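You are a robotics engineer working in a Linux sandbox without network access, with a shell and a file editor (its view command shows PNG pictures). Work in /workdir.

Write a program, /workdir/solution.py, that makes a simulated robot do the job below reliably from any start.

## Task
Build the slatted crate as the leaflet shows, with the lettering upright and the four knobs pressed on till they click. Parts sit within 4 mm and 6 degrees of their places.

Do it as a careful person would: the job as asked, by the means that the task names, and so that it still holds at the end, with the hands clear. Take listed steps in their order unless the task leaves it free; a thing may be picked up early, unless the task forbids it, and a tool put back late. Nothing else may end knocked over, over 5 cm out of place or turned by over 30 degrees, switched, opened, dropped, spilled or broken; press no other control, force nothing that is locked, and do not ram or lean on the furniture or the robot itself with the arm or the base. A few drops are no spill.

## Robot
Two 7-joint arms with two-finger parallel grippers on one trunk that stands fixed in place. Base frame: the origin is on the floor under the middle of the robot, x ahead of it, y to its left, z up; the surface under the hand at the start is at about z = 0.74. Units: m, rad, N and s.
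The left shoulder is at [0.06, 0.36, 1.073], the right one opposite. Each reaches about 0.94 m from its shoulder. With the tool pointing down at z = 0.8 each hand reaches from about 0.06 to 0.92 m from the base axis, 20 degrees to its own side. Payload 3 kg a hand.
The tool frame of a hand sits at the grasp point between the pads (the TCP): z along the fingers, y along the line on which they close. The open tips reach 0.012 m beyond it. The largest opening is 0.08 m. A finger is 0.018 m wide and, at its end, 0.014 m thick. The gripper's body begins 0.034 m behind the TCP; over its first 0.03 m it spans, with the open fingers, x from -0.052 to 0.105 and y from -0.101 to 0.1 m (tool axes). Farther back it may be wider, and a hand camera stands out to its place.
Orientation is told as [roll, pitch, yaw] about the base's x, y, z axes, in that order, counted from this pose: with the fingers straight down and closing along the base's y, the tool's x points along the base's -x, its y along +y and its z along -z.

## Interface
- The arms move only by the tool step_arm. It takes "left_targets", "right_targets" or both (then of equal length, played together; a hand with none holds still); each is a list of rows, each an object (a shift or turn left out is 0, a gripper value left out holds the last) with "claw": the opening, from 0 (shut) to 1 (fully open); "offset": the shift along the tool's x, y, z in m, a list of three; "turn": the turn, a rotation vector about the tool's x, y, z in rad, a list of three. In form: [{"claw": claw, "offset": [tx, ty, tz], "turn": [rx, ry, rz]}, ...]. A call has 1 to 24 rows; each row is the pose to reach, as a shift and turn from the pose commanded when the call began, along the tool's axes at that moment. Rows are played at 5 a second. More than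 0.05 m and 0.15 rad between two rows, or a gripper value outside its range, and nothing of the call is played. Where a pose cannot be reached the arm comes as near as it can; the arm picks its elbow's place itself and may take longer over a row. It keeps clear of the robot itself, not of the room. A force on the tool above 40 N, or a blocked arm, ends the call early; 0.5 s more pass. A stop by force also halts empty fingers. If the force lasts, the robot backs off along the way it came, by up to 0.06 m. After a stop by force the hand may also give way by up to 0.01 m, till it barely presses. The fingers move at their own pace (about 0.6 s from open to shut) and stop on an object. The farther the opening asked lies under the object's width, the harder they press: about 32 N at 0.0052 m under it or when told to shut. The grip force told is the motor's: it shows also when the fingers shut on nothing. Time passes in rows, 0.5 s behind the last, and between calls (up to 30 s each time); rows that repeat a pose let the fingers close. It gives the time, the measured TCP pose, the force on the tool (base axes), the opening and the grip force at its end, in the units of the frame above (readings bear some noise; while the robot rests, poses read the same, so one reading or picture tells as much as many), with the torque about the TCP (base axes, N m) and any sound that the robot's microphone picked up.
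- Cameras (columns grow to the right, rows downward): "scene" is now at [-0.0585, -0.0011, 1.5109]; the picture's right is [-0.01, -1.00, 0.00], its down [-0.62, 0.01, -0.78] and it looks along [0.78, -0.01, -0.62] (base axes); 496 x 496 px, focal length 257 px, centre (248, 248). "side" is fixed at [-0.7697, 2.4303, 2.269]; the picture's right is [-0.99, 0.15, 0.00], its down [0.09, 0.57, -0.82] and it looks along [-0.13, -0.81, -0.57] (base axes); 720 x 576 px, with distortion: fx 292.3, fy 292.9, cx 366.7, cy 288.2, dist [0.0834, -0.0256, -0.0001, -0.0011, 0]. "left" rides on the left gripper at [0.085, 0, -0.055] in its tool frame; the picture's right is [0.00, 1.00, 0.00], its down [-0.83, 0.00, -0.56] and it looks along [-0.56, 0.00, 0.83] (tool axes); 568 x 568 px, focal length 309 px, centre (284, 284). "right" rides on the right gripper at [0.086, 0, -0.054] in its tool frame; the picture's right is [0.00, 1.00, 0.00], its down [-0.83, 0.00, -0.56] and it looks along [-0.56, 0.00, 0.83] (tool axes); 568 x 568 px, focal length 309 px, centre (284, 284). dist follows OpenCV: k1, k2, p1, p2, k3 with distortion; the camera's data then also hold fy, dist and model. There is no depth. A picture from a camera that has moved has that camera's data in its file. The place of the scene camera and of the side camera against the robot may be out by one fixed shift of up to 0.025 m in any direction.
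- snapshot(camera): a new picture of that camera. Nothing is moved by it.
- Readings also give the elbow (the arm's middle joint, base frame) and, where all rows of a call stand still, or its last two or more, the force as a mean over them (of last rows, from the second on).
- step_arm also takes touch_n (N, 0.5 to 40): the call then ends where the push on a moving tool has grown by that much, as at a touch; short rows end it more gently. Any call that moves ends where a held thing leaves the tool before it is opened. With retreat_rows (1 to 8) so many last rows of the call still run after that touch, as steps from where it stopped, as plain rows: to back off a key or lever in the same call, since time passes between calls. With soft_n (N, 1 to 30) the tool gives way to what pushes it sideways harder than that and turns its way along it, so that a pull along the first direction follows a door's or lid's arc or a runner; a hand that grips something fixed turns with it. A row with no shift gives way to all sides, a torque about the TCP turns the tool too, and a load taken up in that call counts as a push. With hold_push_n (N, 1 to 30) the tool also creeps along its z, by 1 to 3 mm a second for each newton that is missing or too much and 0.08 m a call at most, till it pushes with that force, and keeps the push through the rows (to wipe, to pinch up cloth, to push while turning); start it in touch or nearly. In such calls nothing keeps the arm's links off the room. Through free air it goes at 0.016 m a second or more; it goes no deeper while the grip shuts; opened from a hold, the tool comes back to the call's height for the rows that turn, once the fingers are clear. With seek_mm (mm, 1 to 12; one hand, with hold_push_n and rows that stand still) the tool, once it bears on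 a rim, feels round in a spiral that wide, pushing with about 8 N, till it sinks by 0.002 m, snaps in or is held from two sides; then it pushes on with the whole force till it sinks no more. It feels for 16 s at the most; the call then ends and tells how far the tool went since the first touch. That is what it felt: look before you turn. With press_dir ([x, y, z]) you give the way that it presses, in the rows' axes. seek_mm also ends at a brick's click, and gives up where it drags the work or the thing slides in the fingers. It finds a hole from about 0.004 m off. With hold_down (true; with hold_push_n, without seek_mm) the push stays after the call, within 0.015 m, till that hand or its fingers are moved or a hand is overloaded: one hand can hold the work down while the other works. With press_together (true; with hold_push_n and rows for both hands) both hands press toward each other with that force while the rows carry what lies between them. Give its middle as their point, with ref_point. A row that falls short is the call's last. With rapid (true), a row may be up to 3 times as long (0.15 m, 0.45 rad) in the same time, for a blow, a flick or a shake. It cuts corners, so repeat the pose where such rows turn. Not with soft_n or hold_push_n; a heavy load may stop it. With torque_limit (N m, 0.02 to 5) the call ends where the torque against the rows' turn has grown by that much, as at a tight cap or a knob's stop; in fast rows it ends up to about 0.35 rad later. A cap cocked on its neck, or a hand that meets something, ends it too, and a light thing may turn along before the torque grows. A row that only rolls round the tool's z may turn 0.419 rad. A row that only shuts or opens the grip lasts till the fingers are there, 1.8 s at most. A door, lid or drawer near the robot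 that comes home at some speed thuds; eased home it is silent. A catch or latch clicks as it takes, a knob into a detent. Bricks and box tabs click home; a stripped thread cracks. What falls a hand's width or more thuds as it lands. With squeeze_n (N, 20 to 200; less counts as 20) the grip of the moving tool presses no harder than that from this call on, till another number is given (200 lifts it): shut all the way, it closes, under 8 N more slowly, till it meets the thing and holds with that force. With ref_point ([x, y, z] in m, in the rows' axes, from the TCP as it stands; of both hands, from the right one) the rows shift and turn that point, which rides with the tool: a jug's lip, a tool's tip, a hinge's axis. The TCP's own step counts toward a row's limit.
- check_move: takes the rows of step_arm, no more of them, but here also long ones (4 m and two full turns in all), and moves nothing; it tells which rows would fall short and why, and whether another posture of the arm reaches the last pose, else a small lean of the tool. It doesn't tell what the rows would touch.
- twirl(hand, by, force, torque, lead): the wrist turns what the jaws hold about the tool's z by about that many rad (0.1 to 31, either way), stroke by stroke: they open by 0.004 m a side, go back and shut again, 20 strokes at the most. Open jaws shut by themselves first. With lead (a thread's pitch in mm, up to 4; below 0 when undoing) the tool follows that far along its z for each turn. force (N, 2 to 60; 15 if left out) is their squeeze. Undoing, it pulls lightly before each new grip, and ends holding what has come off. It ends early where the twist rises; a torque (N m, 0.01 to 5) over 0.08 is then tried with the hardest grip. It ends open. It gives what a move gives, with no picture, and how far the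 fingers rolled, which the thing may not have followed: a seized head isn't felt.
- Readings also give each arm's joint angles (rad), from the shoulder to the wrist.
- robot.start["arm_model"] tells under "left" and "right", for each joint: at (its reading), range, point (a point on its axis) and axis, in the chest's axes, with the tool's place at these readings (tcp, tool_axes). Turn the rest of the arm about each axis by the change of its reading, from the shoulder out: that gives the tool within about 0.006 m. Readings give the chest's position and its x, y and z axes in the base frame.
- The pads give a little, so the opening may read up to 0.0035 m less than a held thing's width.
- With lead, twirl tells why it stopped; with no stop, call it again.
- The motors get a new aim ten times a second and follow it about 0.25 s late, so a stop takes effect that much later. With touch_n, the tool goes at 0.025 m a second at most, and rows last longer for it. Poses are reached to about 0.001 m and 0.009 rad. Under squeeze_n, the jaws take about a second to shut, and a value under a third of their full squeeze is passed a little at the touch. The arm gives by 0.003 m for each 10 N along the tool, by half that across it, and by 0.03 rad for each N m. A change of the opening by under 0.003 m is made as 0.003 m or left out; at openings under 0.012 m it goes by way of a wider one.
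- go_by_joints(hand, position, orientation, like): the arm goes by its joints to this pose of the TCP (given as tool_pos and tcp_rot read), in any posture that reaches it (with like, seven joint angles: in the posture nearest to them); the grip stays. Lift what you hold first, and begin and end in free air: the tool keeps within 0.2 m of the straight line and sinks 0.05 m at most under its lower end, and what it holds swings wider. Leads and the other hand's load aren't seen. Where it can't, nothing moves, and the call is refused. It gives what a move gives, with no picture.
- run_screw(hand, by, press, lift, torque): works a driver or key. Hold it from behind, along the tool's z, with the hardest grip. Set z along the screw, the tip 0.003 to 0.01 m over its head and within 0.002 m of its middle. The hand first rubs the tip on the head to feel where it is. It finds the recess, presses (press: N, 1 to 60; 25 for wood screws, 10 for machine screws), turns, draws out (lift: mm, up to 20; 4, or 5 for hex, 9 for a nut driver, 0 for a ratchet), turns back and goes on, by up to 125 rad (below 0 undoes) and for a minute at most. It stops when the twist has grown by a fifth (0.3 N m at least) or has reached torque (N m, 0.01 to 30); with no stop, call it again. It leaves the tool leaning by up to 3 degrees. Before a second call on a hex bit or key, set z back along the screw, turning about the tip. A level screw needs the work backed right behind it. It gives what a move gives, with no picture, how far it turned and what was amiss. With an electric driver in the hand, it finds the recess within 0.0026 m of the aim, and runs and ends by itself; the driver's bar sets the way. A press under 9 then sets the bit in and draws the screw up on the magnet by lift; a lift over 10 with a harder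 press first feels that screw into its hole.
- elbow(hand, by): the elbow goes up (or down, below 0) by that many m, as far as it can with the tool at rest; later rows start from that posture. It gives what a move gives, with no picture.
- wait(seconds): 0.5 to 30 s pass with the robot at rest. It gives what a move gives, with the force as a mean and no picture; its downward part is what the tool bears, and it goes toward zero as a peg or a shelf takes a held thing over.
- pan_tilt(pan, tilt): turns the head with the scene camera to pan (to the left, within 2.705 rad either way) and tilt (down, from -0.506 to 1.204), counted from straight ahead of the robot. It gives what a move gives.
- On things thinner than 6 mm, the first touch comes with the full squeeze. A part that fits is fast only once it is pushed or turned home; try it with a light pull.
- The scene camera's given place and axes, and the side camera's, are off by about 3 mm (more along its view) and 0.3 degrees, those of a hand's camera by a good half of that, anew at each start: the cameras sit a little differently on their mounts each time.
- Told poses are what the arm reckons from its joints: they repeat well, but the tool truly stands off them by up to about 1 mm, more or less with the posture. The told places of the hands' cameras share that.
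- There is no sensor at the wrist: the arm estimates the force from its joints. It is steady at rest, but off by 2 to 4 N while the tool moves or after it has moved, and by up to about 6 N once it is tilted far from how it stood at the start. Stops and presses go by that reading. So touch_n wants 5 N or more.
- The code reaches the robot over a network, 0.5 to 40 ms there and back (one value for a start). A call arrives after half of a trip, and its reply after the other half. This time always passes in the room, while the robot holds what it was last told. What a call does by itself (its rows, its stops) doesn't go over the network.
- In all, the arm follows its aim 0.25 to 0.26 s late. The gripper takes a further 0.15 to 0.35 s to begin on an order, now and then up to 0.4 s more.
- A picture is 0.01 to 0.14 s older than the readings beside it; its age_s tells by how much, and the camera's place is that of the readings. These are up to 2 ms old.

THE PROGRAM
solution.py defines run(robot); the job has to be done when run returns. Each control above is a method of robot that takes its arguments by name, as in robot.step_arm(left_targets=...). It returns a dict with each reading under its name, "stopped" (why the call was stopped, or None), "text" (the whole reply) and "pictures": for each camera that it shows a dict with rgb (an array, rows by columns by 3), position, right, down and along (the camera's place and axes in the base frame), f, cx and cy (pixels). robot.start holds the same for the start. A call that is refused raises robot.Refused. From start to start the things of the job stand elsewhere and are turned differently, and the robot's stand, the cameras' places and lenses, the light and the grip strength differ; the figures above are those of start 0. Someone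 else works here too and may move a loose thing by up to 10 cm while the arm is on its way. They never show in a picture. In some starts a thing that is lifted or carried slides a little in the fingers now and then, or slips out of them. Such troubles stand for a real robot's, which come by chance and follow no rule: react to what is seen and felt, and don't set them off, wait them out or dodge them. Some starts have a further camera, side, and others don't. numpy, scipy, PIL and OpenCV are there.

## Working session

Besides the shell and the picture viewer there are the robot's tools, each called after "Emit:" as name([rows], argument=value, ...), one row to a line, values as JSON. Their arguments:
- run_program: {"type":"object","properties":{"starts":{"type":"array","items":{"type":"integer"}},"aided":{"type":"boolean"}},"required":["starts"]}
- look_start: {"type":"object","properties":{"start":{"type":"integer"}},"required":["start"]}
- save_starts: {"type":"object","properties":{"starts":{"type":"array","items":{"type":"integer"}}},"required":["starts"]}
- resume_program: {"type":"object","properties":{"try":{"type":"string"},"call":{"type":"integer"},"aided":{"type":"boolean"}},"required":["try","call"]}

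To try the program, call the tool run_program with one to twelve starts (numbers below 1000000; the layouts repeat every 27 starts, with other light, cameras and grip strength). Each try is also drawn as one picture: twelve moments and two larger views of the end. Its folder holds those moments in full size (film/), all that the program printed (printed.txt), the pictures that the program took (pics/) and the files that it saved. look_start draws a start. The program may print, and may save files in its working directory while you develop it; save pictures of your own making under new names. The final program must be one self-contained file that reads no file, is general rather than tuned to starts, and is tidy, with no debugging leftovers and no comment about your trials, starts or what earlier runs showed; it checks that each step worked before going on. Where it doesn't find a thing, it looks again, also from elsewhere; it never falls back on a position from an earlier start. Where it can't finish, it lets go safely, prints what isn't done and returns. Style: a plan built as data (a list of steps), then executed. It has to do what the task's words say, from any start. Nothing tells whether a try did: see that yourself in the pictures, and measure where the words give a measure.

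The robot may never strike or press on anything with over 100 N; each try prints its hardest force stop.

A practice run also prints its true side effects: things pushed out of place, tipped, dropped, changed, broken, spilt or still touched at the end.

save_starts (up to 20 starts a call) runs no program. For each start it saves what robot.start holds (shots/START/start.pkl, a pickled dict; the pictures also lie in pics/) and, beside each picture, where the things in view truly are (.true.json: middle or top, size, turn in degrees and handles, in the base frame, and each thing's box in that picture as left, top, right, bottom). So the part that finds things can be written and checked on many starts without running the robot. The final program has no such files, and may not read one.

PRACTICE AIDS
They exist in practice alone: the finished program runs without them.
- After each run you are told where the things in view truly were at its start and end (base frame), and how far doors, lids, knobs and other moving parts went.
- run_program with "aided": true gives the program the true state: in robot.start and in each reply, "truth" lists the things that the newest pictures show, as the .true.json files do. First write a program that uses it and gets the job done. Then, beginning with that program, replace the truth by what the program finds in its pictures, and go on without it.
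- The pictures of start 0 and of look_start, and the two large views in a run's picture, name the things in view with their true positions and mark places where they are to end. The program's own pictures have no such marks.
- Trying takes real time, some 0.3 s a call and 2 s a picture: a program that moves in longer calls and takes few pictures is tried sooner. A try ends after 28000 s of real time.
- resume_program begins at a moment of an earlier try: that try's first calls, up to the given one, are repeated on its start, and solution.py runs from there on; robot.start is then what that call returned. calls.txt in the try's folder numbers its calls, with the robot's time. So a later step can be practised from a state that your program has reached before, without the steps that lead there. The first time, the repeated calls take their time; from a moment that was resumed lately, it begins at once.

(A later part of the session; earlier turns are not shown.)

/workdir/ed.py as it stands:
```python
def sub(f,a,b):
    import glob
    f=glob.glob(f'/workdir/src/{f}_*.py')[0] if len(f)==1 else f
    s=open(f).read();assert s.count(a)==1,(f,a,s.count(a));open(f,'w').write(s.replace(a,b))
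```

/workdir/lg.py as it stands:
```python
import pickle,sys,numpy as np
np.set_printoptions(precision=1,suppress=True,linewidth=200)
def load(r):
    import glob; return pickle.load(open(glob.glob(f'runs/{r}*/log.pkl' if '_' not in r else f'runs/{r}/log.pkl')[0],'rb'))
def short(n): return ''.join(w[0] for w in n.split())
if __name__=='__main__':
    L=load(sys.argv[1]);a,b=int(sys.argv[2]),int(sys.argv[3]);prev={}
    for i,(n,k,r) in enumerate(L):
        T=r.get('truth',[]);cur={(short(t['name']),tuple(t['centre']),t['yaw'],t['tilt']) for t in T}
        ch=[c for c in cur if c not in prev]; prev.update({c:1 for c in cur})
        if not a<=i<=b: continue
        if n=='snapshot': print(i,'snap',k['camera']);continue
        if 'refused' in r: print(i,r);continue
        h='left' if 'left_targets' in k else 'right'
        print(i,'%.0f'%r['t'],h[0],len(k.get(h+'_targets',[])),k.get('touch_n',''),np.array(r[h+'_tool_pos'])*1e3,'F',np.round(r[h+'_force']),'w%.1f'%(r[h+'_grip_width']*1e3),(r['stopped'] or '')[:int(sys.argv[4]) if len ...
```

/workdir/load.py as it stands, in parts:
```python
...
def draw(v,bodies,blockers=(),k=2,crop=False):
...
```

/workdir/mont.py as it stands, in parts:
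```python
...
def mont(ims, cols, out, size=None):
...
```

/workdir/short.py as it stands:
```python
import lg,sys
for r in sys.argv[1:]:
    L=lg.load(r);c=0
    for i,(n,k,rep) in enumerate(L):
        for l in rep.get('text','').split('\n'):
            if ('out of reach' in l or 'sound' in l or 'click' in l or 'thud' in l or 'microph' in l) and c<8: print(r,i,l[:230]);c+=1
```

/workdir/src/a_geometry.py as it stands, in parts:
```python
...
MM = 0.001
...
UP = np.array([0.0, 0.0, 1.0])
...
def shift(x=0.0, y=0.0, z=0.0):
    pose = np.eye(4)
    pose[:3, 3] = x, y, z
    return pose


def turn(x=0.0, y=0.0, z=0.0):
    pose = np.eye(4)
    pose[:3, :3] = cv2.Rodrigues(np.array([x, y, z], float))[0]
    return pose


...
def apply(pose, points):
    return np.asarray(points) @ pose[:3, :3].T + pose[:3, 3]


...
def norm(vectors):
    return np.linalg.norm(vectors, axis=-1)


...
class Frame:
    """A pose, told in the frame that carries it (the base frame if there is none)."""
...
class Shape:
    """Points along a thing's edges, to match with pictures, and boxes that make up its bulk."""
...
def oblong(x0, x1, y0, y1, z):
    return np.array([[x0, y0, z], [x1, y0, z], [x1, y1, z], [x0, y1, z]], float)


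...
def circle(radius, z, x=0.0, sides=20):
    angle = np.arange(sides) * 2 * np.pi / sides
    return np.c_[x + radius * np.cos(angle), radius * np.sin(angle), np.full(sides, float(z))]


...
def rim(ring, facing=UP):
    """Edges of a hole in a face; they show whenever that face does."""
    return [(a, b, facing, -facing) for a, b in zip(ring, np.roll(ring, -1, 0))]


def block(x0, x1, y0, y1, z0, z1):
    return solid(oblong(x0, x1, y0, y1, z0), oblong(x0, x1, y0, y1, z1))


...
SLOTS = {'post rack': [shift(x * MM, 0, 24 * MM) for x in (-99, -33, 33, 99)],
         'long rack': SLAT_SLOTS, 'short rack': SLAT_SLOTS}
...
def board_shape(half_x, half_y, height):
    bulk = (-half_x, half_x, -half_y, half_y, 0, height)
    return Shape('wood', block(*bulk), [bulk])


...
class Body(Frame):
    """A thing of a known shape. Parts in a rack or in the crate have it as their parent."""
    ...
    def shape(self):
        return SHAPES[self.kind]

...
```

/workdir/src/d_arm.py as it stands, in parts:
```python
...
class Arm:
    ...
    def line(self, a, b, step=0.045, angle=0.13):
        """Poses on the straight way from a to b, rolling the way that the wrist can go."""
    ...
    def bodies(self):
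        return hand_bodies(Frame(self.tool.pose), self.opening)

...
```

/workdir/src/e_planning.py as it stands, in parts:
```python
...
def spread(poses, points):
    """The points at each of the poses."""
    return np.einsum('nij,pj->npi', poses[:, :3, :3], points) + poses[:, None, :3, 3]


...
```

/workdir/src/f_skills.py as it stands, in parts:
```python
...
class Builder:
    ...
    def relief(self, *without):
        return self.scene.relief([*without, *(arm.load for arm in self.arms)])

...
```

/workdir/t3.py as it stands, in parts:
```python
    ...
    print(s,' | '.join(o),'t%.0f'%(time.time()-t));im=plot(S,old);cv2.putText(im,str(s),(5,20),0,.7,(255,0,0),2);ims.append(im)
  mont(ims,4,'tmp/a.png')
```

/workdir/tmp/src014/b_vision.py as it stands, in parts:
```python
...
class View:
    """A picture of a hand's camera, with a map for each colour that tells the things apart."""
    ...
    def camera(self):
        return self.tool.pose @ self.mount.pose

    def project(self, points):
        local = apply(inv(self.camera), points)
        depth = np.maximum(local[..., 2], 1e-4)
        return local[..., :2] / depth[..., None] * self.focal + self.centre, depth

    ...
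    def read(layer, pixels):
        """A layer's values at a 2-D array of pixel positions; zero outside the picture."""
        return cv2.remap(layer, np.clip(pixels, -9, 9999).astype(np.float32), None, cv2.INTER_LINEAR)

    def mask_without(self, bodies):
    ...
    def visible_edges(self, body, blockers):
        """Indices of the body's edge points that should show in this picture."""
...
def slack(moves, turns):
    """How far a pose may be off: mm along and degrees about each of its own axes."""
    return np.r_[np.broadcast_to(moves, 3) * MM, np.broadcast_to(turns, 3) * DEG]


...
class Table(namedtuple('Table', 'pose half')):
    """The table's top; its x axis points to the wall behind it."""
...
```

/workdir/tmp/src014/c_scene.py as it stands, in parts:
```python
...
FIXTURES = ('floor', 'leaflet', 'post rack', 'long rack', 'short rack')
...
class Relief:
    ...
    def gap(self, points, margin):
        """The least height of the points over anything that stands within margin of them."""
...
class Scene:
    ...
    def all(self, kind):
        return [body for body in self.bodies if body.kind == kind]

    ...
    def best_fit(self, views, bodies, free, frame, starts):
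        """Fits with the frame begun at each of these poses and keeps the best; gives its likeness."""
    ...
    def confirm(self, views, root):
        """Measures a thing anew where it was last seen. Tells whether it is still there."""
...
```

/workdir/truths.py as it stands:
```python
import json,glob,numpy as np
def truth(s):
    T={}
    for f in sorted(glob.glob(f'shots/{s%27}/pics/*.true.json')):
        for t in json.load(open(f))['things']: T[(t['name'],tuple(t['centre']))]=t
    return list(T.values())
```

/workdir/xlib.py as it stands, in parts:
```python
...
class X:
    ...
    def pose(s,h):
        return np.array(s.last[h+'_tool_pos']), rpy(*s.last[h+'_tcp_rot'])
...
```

Emit:
run_program(starts=[0,4,7], aided=true)

```text
start 0: the program ran to its end; ended at 773 s after 367 calls; force stops 0; side effects: kd knob2 on the floor; picture: runs/015_start0/film.png
truly, at the start (base frame, m): slatted crate floor middle [0.729, 0.048, 0.752], turned -92.0 degrees; corner post middle [0.773, -0.152, 0.81], turned -89.0 degrees; corner post middle [0.774, -0.218, 0.81], turned -89.0 degrees; corner post middle [0.775, -0.284, 0.81], turned -89.0 degrees; corner post middle [0.775, -0.35, 0.81], turned -89.0 degrees; long plain slat middle [0.578, 0.348, 0.766], turned -101.0 degrees; long plain slat middle [0.615, 0.341, 0.766], turned -101.0 degrees; long green slat middle [0.653, 0.334, 0.766], turned -101.0 degrees; long green slat middle [0.69, 0.327, 0.766], turned -101.0 degrees; short plain slat middle [0.76, 0.385, 0.766], turned -85.0 degrees; short plain slat middle [0.797, 0.389, 0.766], turned -85.0 degrees; short green slat middle [0.835, 0.392, 0.766], turned -85.0 degrees; short green slat middle [0.873, 0.396, 0.766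], turned -85.0 degrees; carrying bar middle [0.594, -0.412, 0.746], turned 42.0 degrees; carrying bar middle [0.661, -0.202, 0.746], turned -92.0 degrees; post knob middle [0.596, 0.113, 0.75], turned -15.0 degrees
truly, at the end (base frame, m): slatted crate floor middle [0.655, 0.053, 0.752], turned -70.0 degrees; corner post middle [0.623, -0.073, 0.81], turned -70.0 degrees; corner post middle [0.551, 0.13, 0.81], turned -71.0 degrees; corner post middle [0.791, -0.132, 0.81], turned -102.0 degrees; corner post middle [0.795, -0.006, 0.777], turned -110.0 degrees; long plain slat middle [0.584, 0.053, 0.793], turned -79.0 degrees; long plain slat middle [0.617, 0.309, 0.772], turned -101.0 degrees; long green slat middle [0.65, 0.335, 0.766], turned -101.0 degrees; long green slat middle [0.647, 0.221, 0.771], turned -104.0 degrees; short plain slat middle [0.737, 0.377, 0.766], turned -100.0 degrees; short plain slat middle [0.762, 0.331, 0.759], turned -101.0 degrees; short green slat middle [0.812, 0.366, 0.766], turned -99.0 degrees; short green slat middle [0.681, 0.193, 0.773], turned -18.0 degrees; carrying bar middle [0.614, -0.028, 0.77], turned 21.0 degrees; carrying bar middle [0.684, -0.085, 0.746], turned -160.0 degrees; post knob middle [0.77, 0.251, 0.75], turned -43.0 degrees
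12 drops

start 4: the program ran to its end; ended at 711 s after 328 calls; force stops 0; side effects: none; picture: runs/015_start4/film.png
truly, at the start (base frame, m): slatted crate floor middle [0.722, 0.088, 0.752], turned -87.0 degrees; corner post middle [0.796, -0.166, 0.81], turned -90.0 degrees; corner post middle [0.796, -0.232, 0.81], turned -90.0 degrees; corner post middle [0.796, -0.298, 0.81], turned -90.0 degrees; corner post middle [0.796, -0.364, 0.81], turned -90.0 degrees; long plain slat middle [0.581, 0.38, 0.766], turned -88.0 degrees; long plain slat middle [0.619, 0.381, 0.766], turned -88.0 degrees; long green slat middle [0.657, 0.383, 0.766], turned -88.0 degrees; long green slat middle [0.695, 0.384, 0.766], turned -88.0 degrees; short plain slat middle [0.802, 0.362, 0.766], turned -88.0 degrees; short plain slat middle [0.84, 0.363, 0.766], turned -88.0 degrees; short green slat middle [0.878, 0.364, 0.766], turned -88.0 degrees; short green slat middle [0.916, 0.366, 0.766], turned -88.0 degrees; carrying bar middle [0.617, -0.434, 0.746], turned -43.0 degrees; carrying bar middle [0.627, -0.233, 0.746], turned 33.0 degrees; post knob middle [0.631, -0.133, 0.75], turned 74.0 degrees
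truly, at the end (base frame, m): 
12 drops

start 7: the program ran to its end; ended at 729 s after 348 calls; force stops 0; side effects: none; picture: runs/015_start7/film.png
truly, at the start (base frame, m): slatted crate floor middle [0.71, 0.017, 0.752], turned -92.0 degrees; corner post middle [0.774, -0.215, 0.81], turned -88.0 degrees; corner post middle [0.777, -0.281, 0.81], turned -88.0 degrees; corner post middle [0.78, -0.347, 0.81], turned -88.0 degrees; corner post middle [0.782, -0.413, 0.81], turned -88.0 degrees; long plain slat middle [0.561, 0.353, 0.766], turned -96.0 degrees; long plain slat middle [0.599, 0.349, 0.766], turned -96.0 degrees; long green slat middle [0.637, 0.345, 0.766], turned -96.0 degrees; long green slat middle [0.674, 0.341, 0.766], turned -96.0 degrees; short plain slat middle [0.821, 0.352, 0.766], turned -70.0 degrees; short plain slat middle [0.857, 0.365, 0.766], turned -70.0 degrees; short green slat middle [0.892, 0.378, 0.766], turned -70.0 degrees; short green slat middle [0.928, 0.392, 0.766], turned -70.0 degrees; carrying bar middle [0.561, -0.411, 0.746], turned 96.0 degrees; carrying bar middle [0.676, -0.225, 0.746], turned -93.0 degrees; post knob middle [0.578, -0.184, 0.75], turned -35.0 degrees
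truly, at the end (base frame, m): slatted crate floor middle [0.624, -0.02, 0.752], turned -93.0 degrees; corner post middle [0.546, -0.125, 0.81], turned -93.0 degrees; corner post middle [0.692, -0.132, 0.81], turned -93.0 degrees; corner post middle [0.781, -0.106, 0.753], turned 166.0 degrees; corner post middle [0.606, -0.263, 0.76], turned -2.0 degrees; long plain slat middle [0.561, 0.324, 0.778], turned -101.0 degrees; long plain slat middle [0.616, 0.349, 0.764], turned -96.0 degrees; long green slat middle [0.639, 0.345, 0.766], turned -96.0 degrees; long green slat middle [0.646, 0.261, 0.774], turned -95.0 degrees; short plain slat middle [0.794, 0.333, 0.766], turned -46.0 degrees; short plain slat middle [0.744, 0.252, 0.743], turned -41.0 degrees; short green slat middle [0.851, 0.384, 0.766], turned -47.0 degrees; short green slat middle [0.878, 0.409, 0.766], turned -46.0 degrees; carrying bar middle [0.608, -0.211, 0.755], turned 34.0 degrees; carrying bar middle [0.644, -0.276, 0.746], turned -92.0 degrees; post knob middle [0.588, -0.163, 0.75], turned -43.0 degrees
natural the bar slipped out of the fingers
12 drops
```

```bash
cd /workdir; python short.py 015_start0 015_start4 015_start7 | cut -c1-170; cat mont.py; cat > dr.py <<'E'
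from load import *
def drops():
    return [dict(d,run=f[5:15]) for f in sorted(glob.glob('runs/*/drops.pkl')) for d in pickle.load(open(f,'rb'))]
def setup(d):
    S=Scene();S.table=Table(*d['table']);S.bodies=[Body(k,p) for k,p,_ in d['bodies']]
    for b,(_,_,i) in zip(S.bodies,d['bodies']): b.parent=None if i is None else S.bodies[i]
    V=[View(p,Frame(t),Frame(m),[Body(k,w) for k,w in h]) for p,t,m,h in d['views']]
    return S,V
if __name__=='__main__':
    D=drops();ims=[]
    for n,d in enumerate(D):
        p=min(d['views'],key=lambda v:v[0]['along'][2])[0];im=np.ascontiguousarray(p['rgb'][::-1,::-1,::-1]);cv2.putText(im,f"{n} {d['kind']}",(5,40),0,1.3,(0,0,255),3);ims.append(im)
    mont(ims,6,'tmp/a.png',(300,300))
E
python dr.py; python -c "
import lg
for r in ('015_start0','015_start4','015_start7'):
  L=lg.load(r);print([(i,l[0]) for i,l in enumerate(L) if l[0]=='go_by_joints'],[(i,l[2]['heard']) for i,l in enumerate(L) if 'heard' in l[2]],[i for i,l in enumerate(L) if 'left the' in (l[2].get('stopped') or '')])"
```

```text
015_start0 135 heard: thud
015_start0 164 heard: thud
015_start0 184 heard: thud
015_start0 247 heard: thud
015_start0 269 heard: thud, thud, thud
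015_start0 312 heard: thud
015_start0 333 heard: thud
015_start0 355 heard: thud
015_start4 71 heard: thud
015_start4 91 heard: thud
015_start4 120 heard: thud
015_start4 143 heard: thud
015_start4 165 heard: thud
015_start4 210 heard: thud
015_start4 254 heard: thud
015_start4 275 heard: thud
015_start7 96 heard: thud
015_start7 118 heard: thud
015_start7 211 heard: thud
015_start7 251 heard: thud
015_start7 292 heard: thud
015_start7 316 heard: thud
import sys, cv2, numpy as np
def mont(ims, cols, out, size=None):
    if size: ims=[cv2.resize(i,size,interpolation=cv2.INTER_AREA) for i in ims]
    h=max(i.shape[0] for i in ims); w=max(i.shape[1] for i in ims)
    rows=(len(ims)+cols-1)//cols
    M=np.zeros((rows*h,cols*w,3),np.uint8)
    for k,i in enumerate(ims):
        if i.ndim==2: i=np.dstack([i]*3)
        M[k//cols*h:k//cols*h+i.shape[0],k%cols*w:k%cols*w+i.shape[1]]=i
    cv2.imwrite(out,M)
if __name__=='__main__':
    mont([cv2.imread(f) for f in sys.argv[3:]],int(sys.argv[2]),sys.argv[1])
[] [(135, 'thud'), (164, 'thud'), (184, 'thud'), (247, 'thud'), (269, 'thud, thud, thud'), (312, 'thud'), (333, 'thud'), (355, 'thud')] []
[] [(71, 'thud'), (91, 'thud'), (120, 'thud'), (143, 'thud'), (165, 'thud'), (210, 'thud'), (254, 'thud'), (275, 'thud'), (295, 'thud')] []
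[] [(96, 'thud'), (118, 'thud'), (211, 'thud'), (251, 'thud'), (292, 'thud'), (316, 'thud')] [189]
```

View /workdir/tmp/a.png

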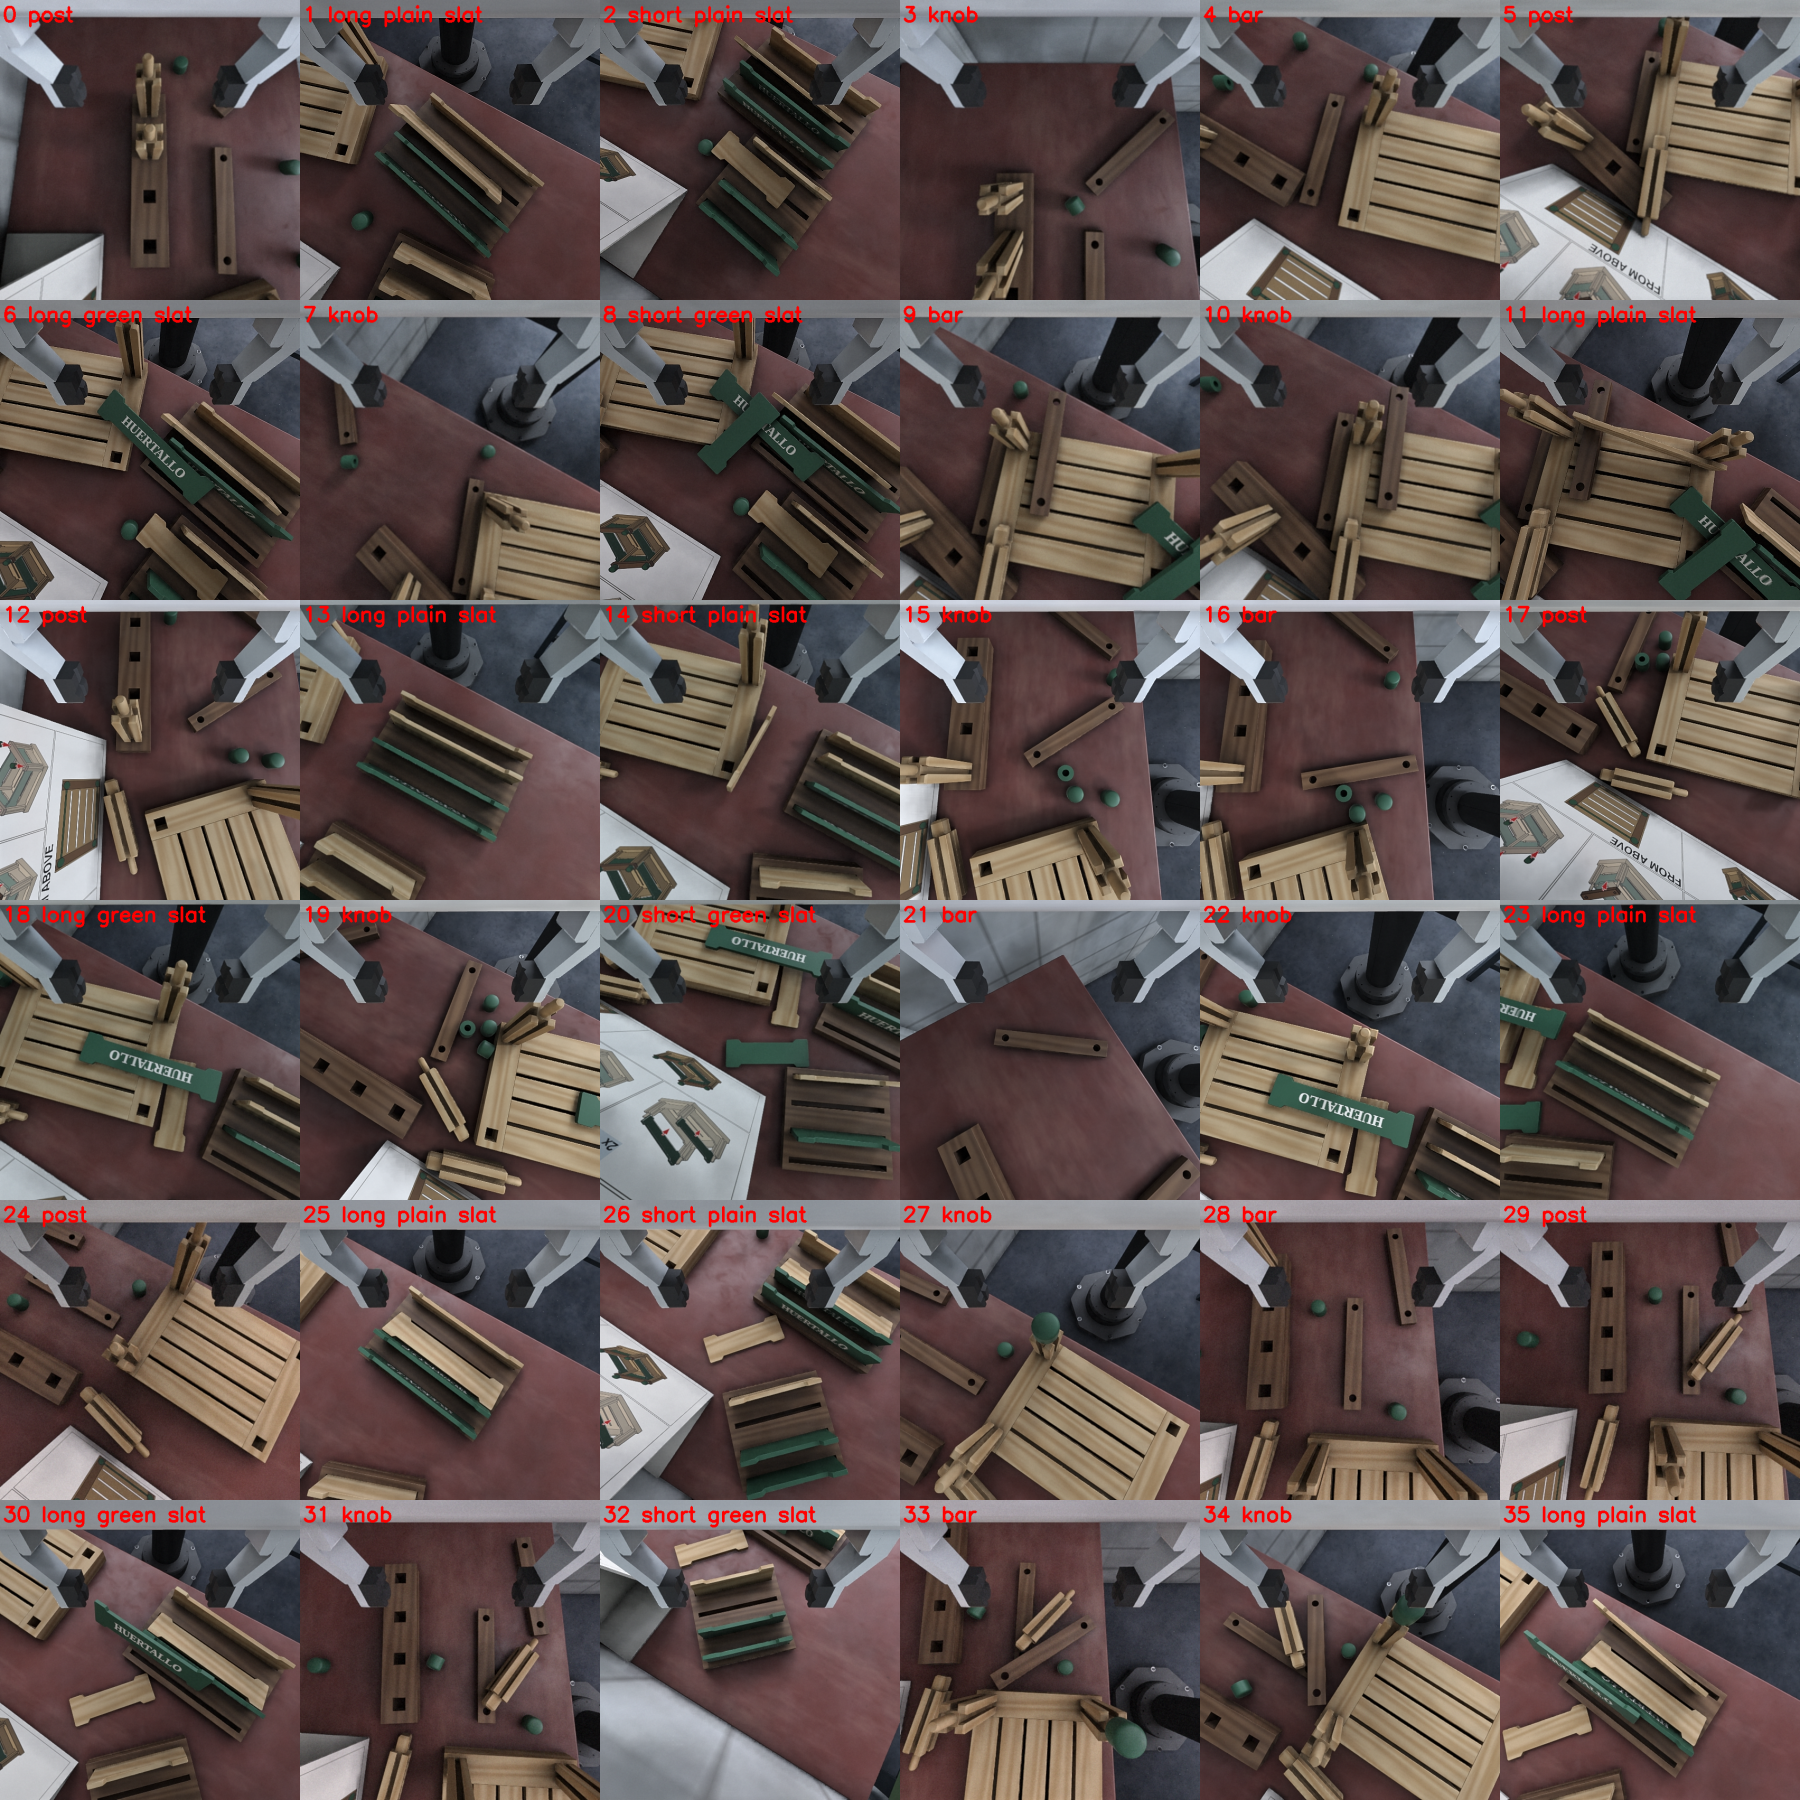

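```bash
cd /workdir && python lg.py 015_start7 187 189 50; cat > t9.py <<'E'
from dr import *
D=drops();ims=[]
def rect(V,pose,x,y,z,k=4):
    g=np.stack(np.meshgrid(np.arange(-x*k,x*k+1)/k,np.arange(-y*k,y*k+1)/k),-1);P=apply(pose,np.dstack([g,np.full(g.shape[:2],z)])*MM)
    v=min(V,key=lambda v:v.camera[2,2]);im=np.clip(v.read(v.image,v.project(P)[0])[:,:,::-1]*1.8,0,255).astype('u1').copy()
    for i in range(-x//10*10,x,10): cv2.line(im,((i+x)*k,0),((i+x)*k,8+8*(i%50==0)),(0,255,255))
    for i in range(-y//10*10,y,10): cv2.line(im,(0,(i+y)*k),(8+8*(i%50==0),(i+y)*k),(0,255,255))
    return im
for n,kind,z in((26,'short rack',16),(28,'post rack',24),(24,'floor',24),(30,'long rack',16)):
    S,V=setup(D[n]);b=S.all(kind)[0];print(S.confirm(V,b));ims.append(rect(V,b.world,130,95,z,3))
mont(ims,2,'tmp/a.png')
E
python t9.py
```

```text
187 404 r 3  [ 648.1 -275.6  753.3] F [ 0. -1. -1.] w25.2 
188 406 r 6  [ 647.9 -275.5  781.5] F [ 1. -1. -3.] w25.2  cb[648, -276, 774]-90/0
189 408 r 14  [ 648.5 -275.9  873.5] F [ 0.  0. -2.] w0.0 stopped in row 4 (right hand): the held thing left cb[644, -276, 746]-92/0
True
True
True
True
```

View /workdir/tmp/a.png

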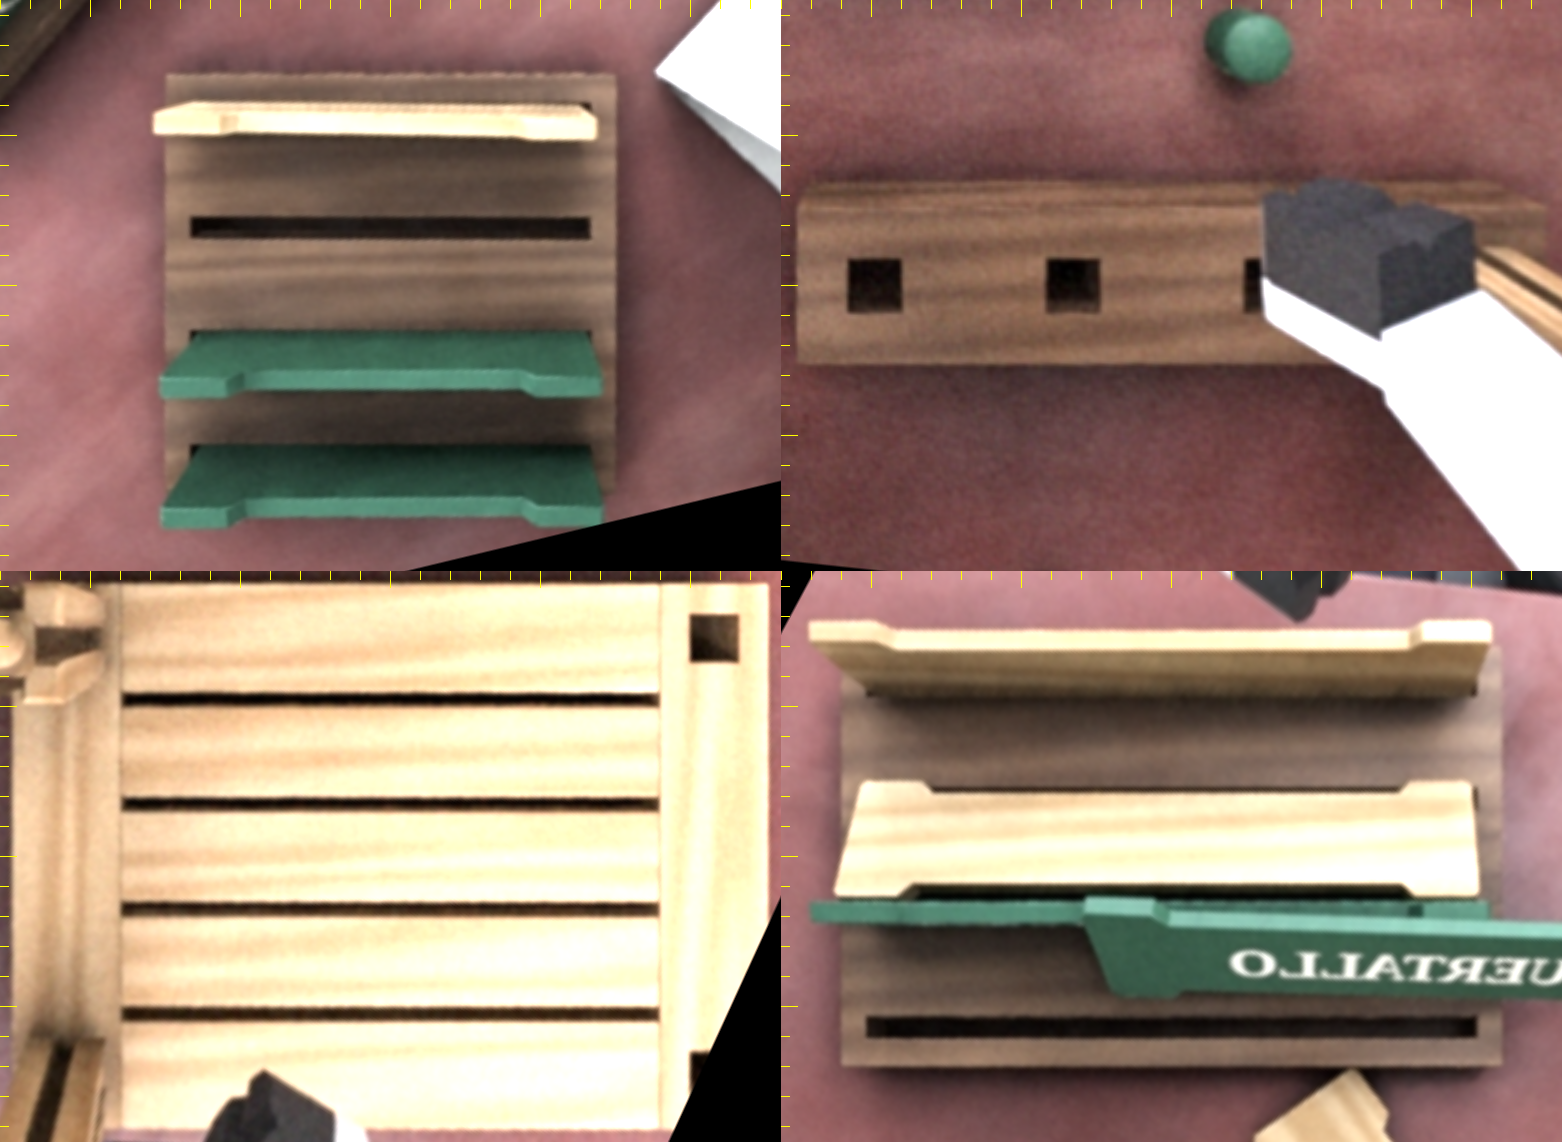

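```bash
cd /workdir && python - <<'E'
from ed import sub
sub('a','''def board_shape(half_x, half_y, height):
    bulk = (-half_x, half_x, -half_y, half_y, 0, height)
    return Shape('wood', block(*bulk), [bulk])
''','''def rack_shape(kind, half_x, half_y, height, slot_x, slot_y):
    bulk = (-half_x, half_x, -half_y, half_y, 0, height)
    edges = block(*bulk)
    for x, y in (slot[:2, 3] / MM for slot in SLOTS[kind]):
        edges += rim(oblong(x - slot_x, x + slot_x, y - slot_y, y + slot_y, height))
    return Shape('wood', edges, [bulk])
''')
sub('a',"""    'post rack': board_shape(125, 26, 24), 'long rack': board_shape(110, 70, 16),
    'short rack': board_shape(75, 70, 16), 'leaflet'""","""    'post rack': rack_shape('post rack', 125, 26, 24, 9, 9),
    'long rack': rack_shape('long rack', 110, 70, 16, 101.5, 3.5),
    'short rack': rack_shape('short rack', 75, 70, 16, 66.5, 3.5), 'leaflet'""")
E
cat > src/b_vision2.py <<'E'


# ---------------------------------------------------------------- finding a part in any pose

class Traces:
    """The edges and the colour in a picture that the known things do not account for."""

    BINS = 12

    def __init__(self, view, known, colour):
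        self.view = view
        image = np.clip(70 * np.log(view.image / 20 + 1), 0, 255).astype(np.uint8)
        dx, dy = (cv2.Sobel(image, cv2.CV_32F, *order) for order in ((1, 0), (0, 1)))
        slant = np.arctan2(2 * (dx * dy).sum(2), (dx ** 2 - dy ** 2).sum(2)) / 2 + np.pi / 2
        edges = (cv2.Canny(image, 14, 24, L2gradient=True) > 0) & (view.clear > 0)
        explained = np.full(edges.shape, np.nan, np.float32)
        for body in known:
            index = view.visible_edges(body, known)
            points, steps = body.shape.points[index], body.shape.steps[index]
            for a, b in zip(*(view.project(apply(body.world, points + side * steps))[0] for side in (-0.5, 0.5))):
                cv2.line(explained, np.int32(a.round()), np.int32(b.round()), np.arctan2(*(b - a)[::-1]), 2)
        edges &= ~(np.abs(np.sin(slant - explained)) < 0.4)
        self.distances = np.array([
            cv2.distanceTransform(np.uint8(~edges | (np.abs(np.sin(slant - angle)) > 0.27)), cv2.DIST_L2, 3)
            for angle in np.arange(self.BINS) * np.pi / self.BINS])
        alike = [body for body in known if (body.shape.colour, colour) in ((colour, colour), ('light', 'wood'))]
        tint = cv2.morphologyEx(view.colours[colour], cv2.MORPH_CLOSE, np.ones((7, 7), np.uint8))
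        self.tint = cv2.GaussianBlur(tint * (0.65 + 0.35 * view.mask_without(alike)), (0, 0), 1.5)
        self.shows = np.pad(view.clear[1:-1, 1:-1], 1)

    def cells(self, pixels):
        return tuple(np.clip(pixels[..., i] + 0.5, 0, self.shows.shape[1 - i] - 1).astype(np.int32) for i in (1, 0))

    def colour_at(self, points):
        cells = self.cells(self.view.project(points)[0])
        return np.array([(self.tint[cells] * self.shows[cells]).sum(1), self.shows[cells].sum(1)])

    def edges_at(self, shape, index, poses, blur):
        eyes = np.einsum('ni,nij->nj', self.view.camera[:3, 3] - poses[:, :3, 3], poses[:, :3, :3])
        front_a, front_b = (eyes @ normal[index].T > (normal * shape.points).sum(1)[index]
                            for normal in (shape.normal_a, shape.normal_b))
        pixels = self.view.project(spread(poses, shape.points[index]))[0]
        along = self.view.project(spread(poses, (shape.points + shape.steps)[index]))[0] - pixels
        bins = np.round(np.arctan2(along[..., 1], along[..., 0]) * self.BINS / np.pi).astype(np.int32) % self.BINS
        cells = self.cells(pixels)
        weight = ((front_a != front_b) + 0.4 * (front_a & front_b & shape.sharp[index])) * self.shows[cells]
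        return np.array([(weight / (1 + (self.distances[(bins, *cells)] / blur) ** 2)).sum(1), weight.sum(1)])


def hunt(views, shape, known, relief, centre, radius):
    """The likeliest poses of a part that lies anyhow: many guesses are improved and thinned out in turns."""
    chance, traces = np.random.default_rng(0), [Traces(view, known, shape.colour) for view in views]

    def share(counts):
        found, expected = sum(counts)
        return found / (expected + 0.15 * expected.max() + 1e-6)

    def colour(poses, count):
        points = spread(poses, shape.core[np.linspace(0, len(shape.core) - 1, count).astype(int)])
        return share(trace.colour_at(points) for trace in traces)

    def score(poses, count, blur):
        index = np.linspace(0, len(shape.points) - 1, count).astype(int)
        return colour(poses, count // 2) * share(trace.edges_at(shape, index, poses, blur) for trace in traces)

    def jolted(poses, size):
        extent = (shape.high - shape.low) ** 2
        jolts = chance.normal(0, size, (len(poses), 6)) * (chance.random((len(poses), 6)) < 0.5)
        change = np.tile(np.eye(4), (len(poses), 1, 1))
        change[:, :3, :3] = Rotation.from_rotvec(2.5 * jolts[:, 3:] / np.sqrt(extent.sum() - extent)).as_matrix()
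        change[:, :3, 3] = jolts[:, :3] * (1 + 2 * (extent > 0.01))
        return poses @ shift(*shape.middle) @ change @ shift(*-shape.middle)

    count = 200000
    turns = (Rotation.from_rotvec(chance.uniform(0, 2 * np.pi, (count, 1)) * UP)
             * Rotation.create_group('O')[chance.integers(24, size=count)])
    poses = np.tile(shift(*centre), (count, 1, 1))
    poses[:, :3, :3] = turns.as_matrix()
    poses[:, :2, 3] += chance.normal(0, radius / 2, (count, 2))
    poses = jolted(poses @ shift(*-shape.middle), 12 * MM)
    poses = poses[np.abs(poses[:, 2, :3]) @ (shape.high - shape.low) < 0.13]
    poses[:, 2, 3] -= np.quantile(relief.gaps(spread(poses, chance.choice(shape.core, 12))), 0.1, 1)
    poses = poses[np.argsort(-colour(poses, 8))[:20000]]
    for blur, keep, points in ((6, 2500, 40), (4, 600, 60), (2.5, 150, 90), (1.5, 50, 140)):
        scores = score(poses, points, blur)
        order = np.argsort(-scores)
        bins = np.c_[poses[order, :3, 3] / 0.01, np.abs(poses[order, 2, :3]) * 4].round()
        order = order[np.sort(np.unique(bins, axis=0, return_index=True)[1])[:keep]]
        poses, scores = poses[order], scores[order]
        for _ in range(int(60 / blur)):
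            trials = jolted(poses, 0.8 * blur * MM)
            gains = score(trials, points, blur)
            poses[gains > scores], scores = trials[gains > scores], np.maximum(gains, scores)
    hunt.scores = np.sort(-scores)[:6]
    return poses[np.argsort(-scores)[:6]]
E
python - <<'E'
import sys;sys.path.insert(0,'/workdir')
from ed import sub
sub('c','''    def gap(self, points, margin):
        """The least height of the points over anything that stands within margin of them."""
''','''    def gap(self, points, margin):
        return self.gaps(points, margin).min(-1)

    def gaps(self, points, margin=0):
        """The height of each point over anything that stands within margin of it."""
''')
sub('c',"return (points[..., 2] - self.widened[size][cells[..., 0], cells[..., 1]]).min(-1)","return points[..., 2] - self.widened[size][cells[..., 0], cells[..., 1]]")
sub('e','''def spread(poses, points):
    """The points at each of the poses."""
    return np.einsum('nij,pj->npi', poses[:, :3, :3], points) + poses[:, None, :3, 3]


''','')
sub('a','''def from_twist(''','''def spread(poses, points):
    """The points at each of the poses."""
    return points @ poses[:, :3, :3].transpose(0, 2, 1) + poses[:, None, :3, 3]


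def from_twist(''')
E
cat > t10.py <<'E'
from dr import *
D=drops();ims=[];extra=[];run=None
ANY=slack(8,8)
for n in range(int(sys.argv[1]),int(sys.argv[2])):
    d=D[n];S,V=setup(d)
    if d['run']!=run: extra=[];run=d['run']
    S.bodies+=extra;b=Body(d['kind'],d['last']);t=time.time()
    for f in S.bodies:
        if f.kind in FIXTURES and f.kind!='leaflet' and norm(f.middle-b.middle)<0.25: S.confirm(V,f)
    t1=time.time()
    P=hunt(V,b.shape,S.bodies,S.relief(),b.middle,0.15);t2=time.time()
    L=S.best_fit(V,[b],{b:ANY},b,P)
    if L>0.4: extra.append(b)
    c=[t for t in d['truth'] or [] if b.kind in t['name'] and (b.kind=='knob')==('knob' in t['name'])]
    e=min([norm(b.middle-t['centre'])*1e3 for t in c],default=-1)
    print(n,b.kind,'L%.2f'%L,-hunt.scores[[0,5]],'err%.0f'%e,b.pose[2,:3],'t%.0f %.0f %.0f'%(t1-t,t2-t1,time.time()-t2),flush=True)
    v=min(V,key=lambda v:v.camera[2,2]);im=draw(v,[b],S.bodies);cv2.putText(im,f"{n} {d['kind']}",(5,80),0,2.6,(0,0,255),5);cv2.imwrite(f'tmp/h{n}.png',im)
E
cat > h.sh <<'E'
cd /workdir; export OMP_NUM_THREADS=1 OPENBLAS_NUM_THREADS=1; python t10.py 0 12 > tmp/o1 2>&1 & sleep 3; python t10.py 12 24 > tmp/o2 2>&1 & sleep 3; python t10.py 24 36 >tmp/o3 2>&1; wait; cat tmp/o1 tmp/o2 tmp/o3
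E
sh h.sh
```

```text
0 post L0.33 [0.15 0.13] err98 [-0.99 -0.   -0.14] t0 3 0
1 long plain slat L0.97 [0.46 0.38] err0 [-0.01  0.46  0.89] t1 5 1
2 short plain slat L0.96 [0.5  0.39] err1 [-0. -1.  0.] t1 5 0
3 knob L0.70 [0.48 0.45] err586 [1.   0.09 0.01] t0 4 0
4 bar L0.79 [0.42 0.38] err1 [ 0.    0.01 -1.  ] t0 5 0
5 post L0.78 [0.32 0.3 ] err1 [-1.  0. -0.] t6 4 1
6 long green slat L0.79 [0.42 0.36] err1 [-0.06 -0.93  0.37] t3 4 0
7 knob L0.76 [0.26 0.23] err436 [ 0.   -0.02 -1.  ] t0 4 0
8 short green slat L0.97 [0.48 0.39] err0 [ 0.23  0.96 -0.16] t9 4 0
9 bar L0.72 [0.26 0.25] err1 [ 0. -0. -1.] t5 5 0
10 knob L0.85 [0.45 0.37] err600 [-0.93 -0.36  0.02] t2 3 0
11 long plain slat L0.92 [0.29 0.21] err1 [-0.07 -0.    1.  ] t4 3 0
12 post L0.87 [0.35 0.31] err1 [-1.   -0.01 -0.  ] t0 4 1
13 long plain slat L0.96 [0.27 0.22] err0 [-0.   -0.15  0.99] t1 4 0
14 short plain slat L0.56 [0.24 0.23] err127 [ 0.01 -1.    0.09] t0 3 0
15 knob L0.88 [0.58 0.53] err34 [-0.    0.02 -1.  ] t0 6 0
16 bar L0.77 [0.42 0.34] err-1 [-0.    0.01 -1.  ] t0 5 0
17 post L0.90 [0.45 0.41] err1 [-0.01 -1.   -0.  ] t1 5 1
18 long green slat L0.79 [0.52 0.4 ] err1 [ 0.   -1.   -0.01] t1 5 0
19 knob L0.80 [0.45 0.42] err35 [0.93 0.37 0.04] t0 5 0
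20 short green slat L0.96 [0.6 0.5] err1 [-0. -1. -0.] t0 5 1
21 bar L0.72 [0.41 0.33] err1 [-0. -0.  1.] t0 6 1
22 knob L0.81 [0.45 0.33] err-1 [-0.02 -0.03 -1.  ] t1 5 0
23 long plain slat L0.90 [0.32 0.25] err-1 [0.   0.16 0.99] t2 5 1
24 post L0.85 [0.39 0.32] err0 [ 0.01 -1.   -0.  ] t0 4 1
25 long plain slat L0.95 [0.48 0.36] err0 [-0.    0.94 -0.33] t12 5 0
26 short plain slat L0.83 [0.51 0.43] err0 [ 0. -1.  0.] t11 6 1
27 knob L0.73 [0.49 0.47] err142 [ 0.   -0.02 -1.  ] t0 5 0
28 bar L0.88 [0.51 0.43] err0 [ 0.    0.02 -1.  ] t0 4 0
29 post L0.80 [0.31 0.29] err4 [-0.15  0.98  0.13] t0 4 1
30 long green slat L0.83 [0.55 0.43] err1 [ 0.03 -0.44  0.9 ] t2 5 1
31 knob L0.78 [0.48 0.46] err173 [ 0.96 -0.29  0.04] t0 3 0
32 short green slat L0.93 [0.39 0.33] err1 [ 0.  0. -1.] t0 3 0
33 bar L0.64 [0.35 0.27] err0 [ 0.1  -0.07  0.99] t0 3 0
34 knob L0.78 [0.32 0.31] err3 [-0.   -0.01 -1.  ] t0 3 0
35 long plain slat L0.73 [0.36 0.33] err3 [ 0.   -0.15  0.99] t5 3 0
```

```bash
cd /workdir && cat > t11.py <<'E'
from dr import *
D=drops();ims=[]
for n in (15,31,27,24):
    d=D[n];S,V=setup(d);b=Body(d['kind'],d['last'])
    f=f'tmp/hp{n}.pkl'
    if not os.path.exists(f): pickle.dump(hunt(V,b.shape,S.bodies,S.relief(),b.middle,0.15),open(f,'wb'))
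    P=pickle.load(open(f,'rb'))
    print(n,[round(S.best_fit(V,[b],{b:slack(8,8)},b,P@turn(x=a)),2) for a in (0,np.pi)])
    S.best_fit(V,[b],{b:slack(8,8)},b,[*P,*P@turn(x=np.pi)])
    for v in V:
        c,dp=v.project(b.middle if n!=24 else apply(b.world,[0,0,.1]));k=300/(0.04*v.focal/dp)
        im=cv2.warpAffine(np.clip(v.image[:,:,::-1]*1.6,0,255).astype('u1'),np.array([[k,0,150-k*c[0]],[0,k,150-k*c[1]]]),(300,300),flags=cv2.INTER_CUBIC)
        for q in v.project(apply(b.world,b.shape.points[v.visible_edges(b,[b])]))[0]: cv2.circle(im,np.int32((q-c)*k+150.5),1,(0,0,255),-1)
        ims.append(im)
mont(ims,5,'tmp/a.png')
E
sed -i '1a import os' t11.py; python t11.py
```

```text
15 [np.float64(0.88), np.float64(0.68)]
31 [np.float64(0.78), np.float64(0.68)]
27 [np.float64(0.74), np.float64(0.58)]
24 [np.float64(0.85), np.float64(0.26)]
```

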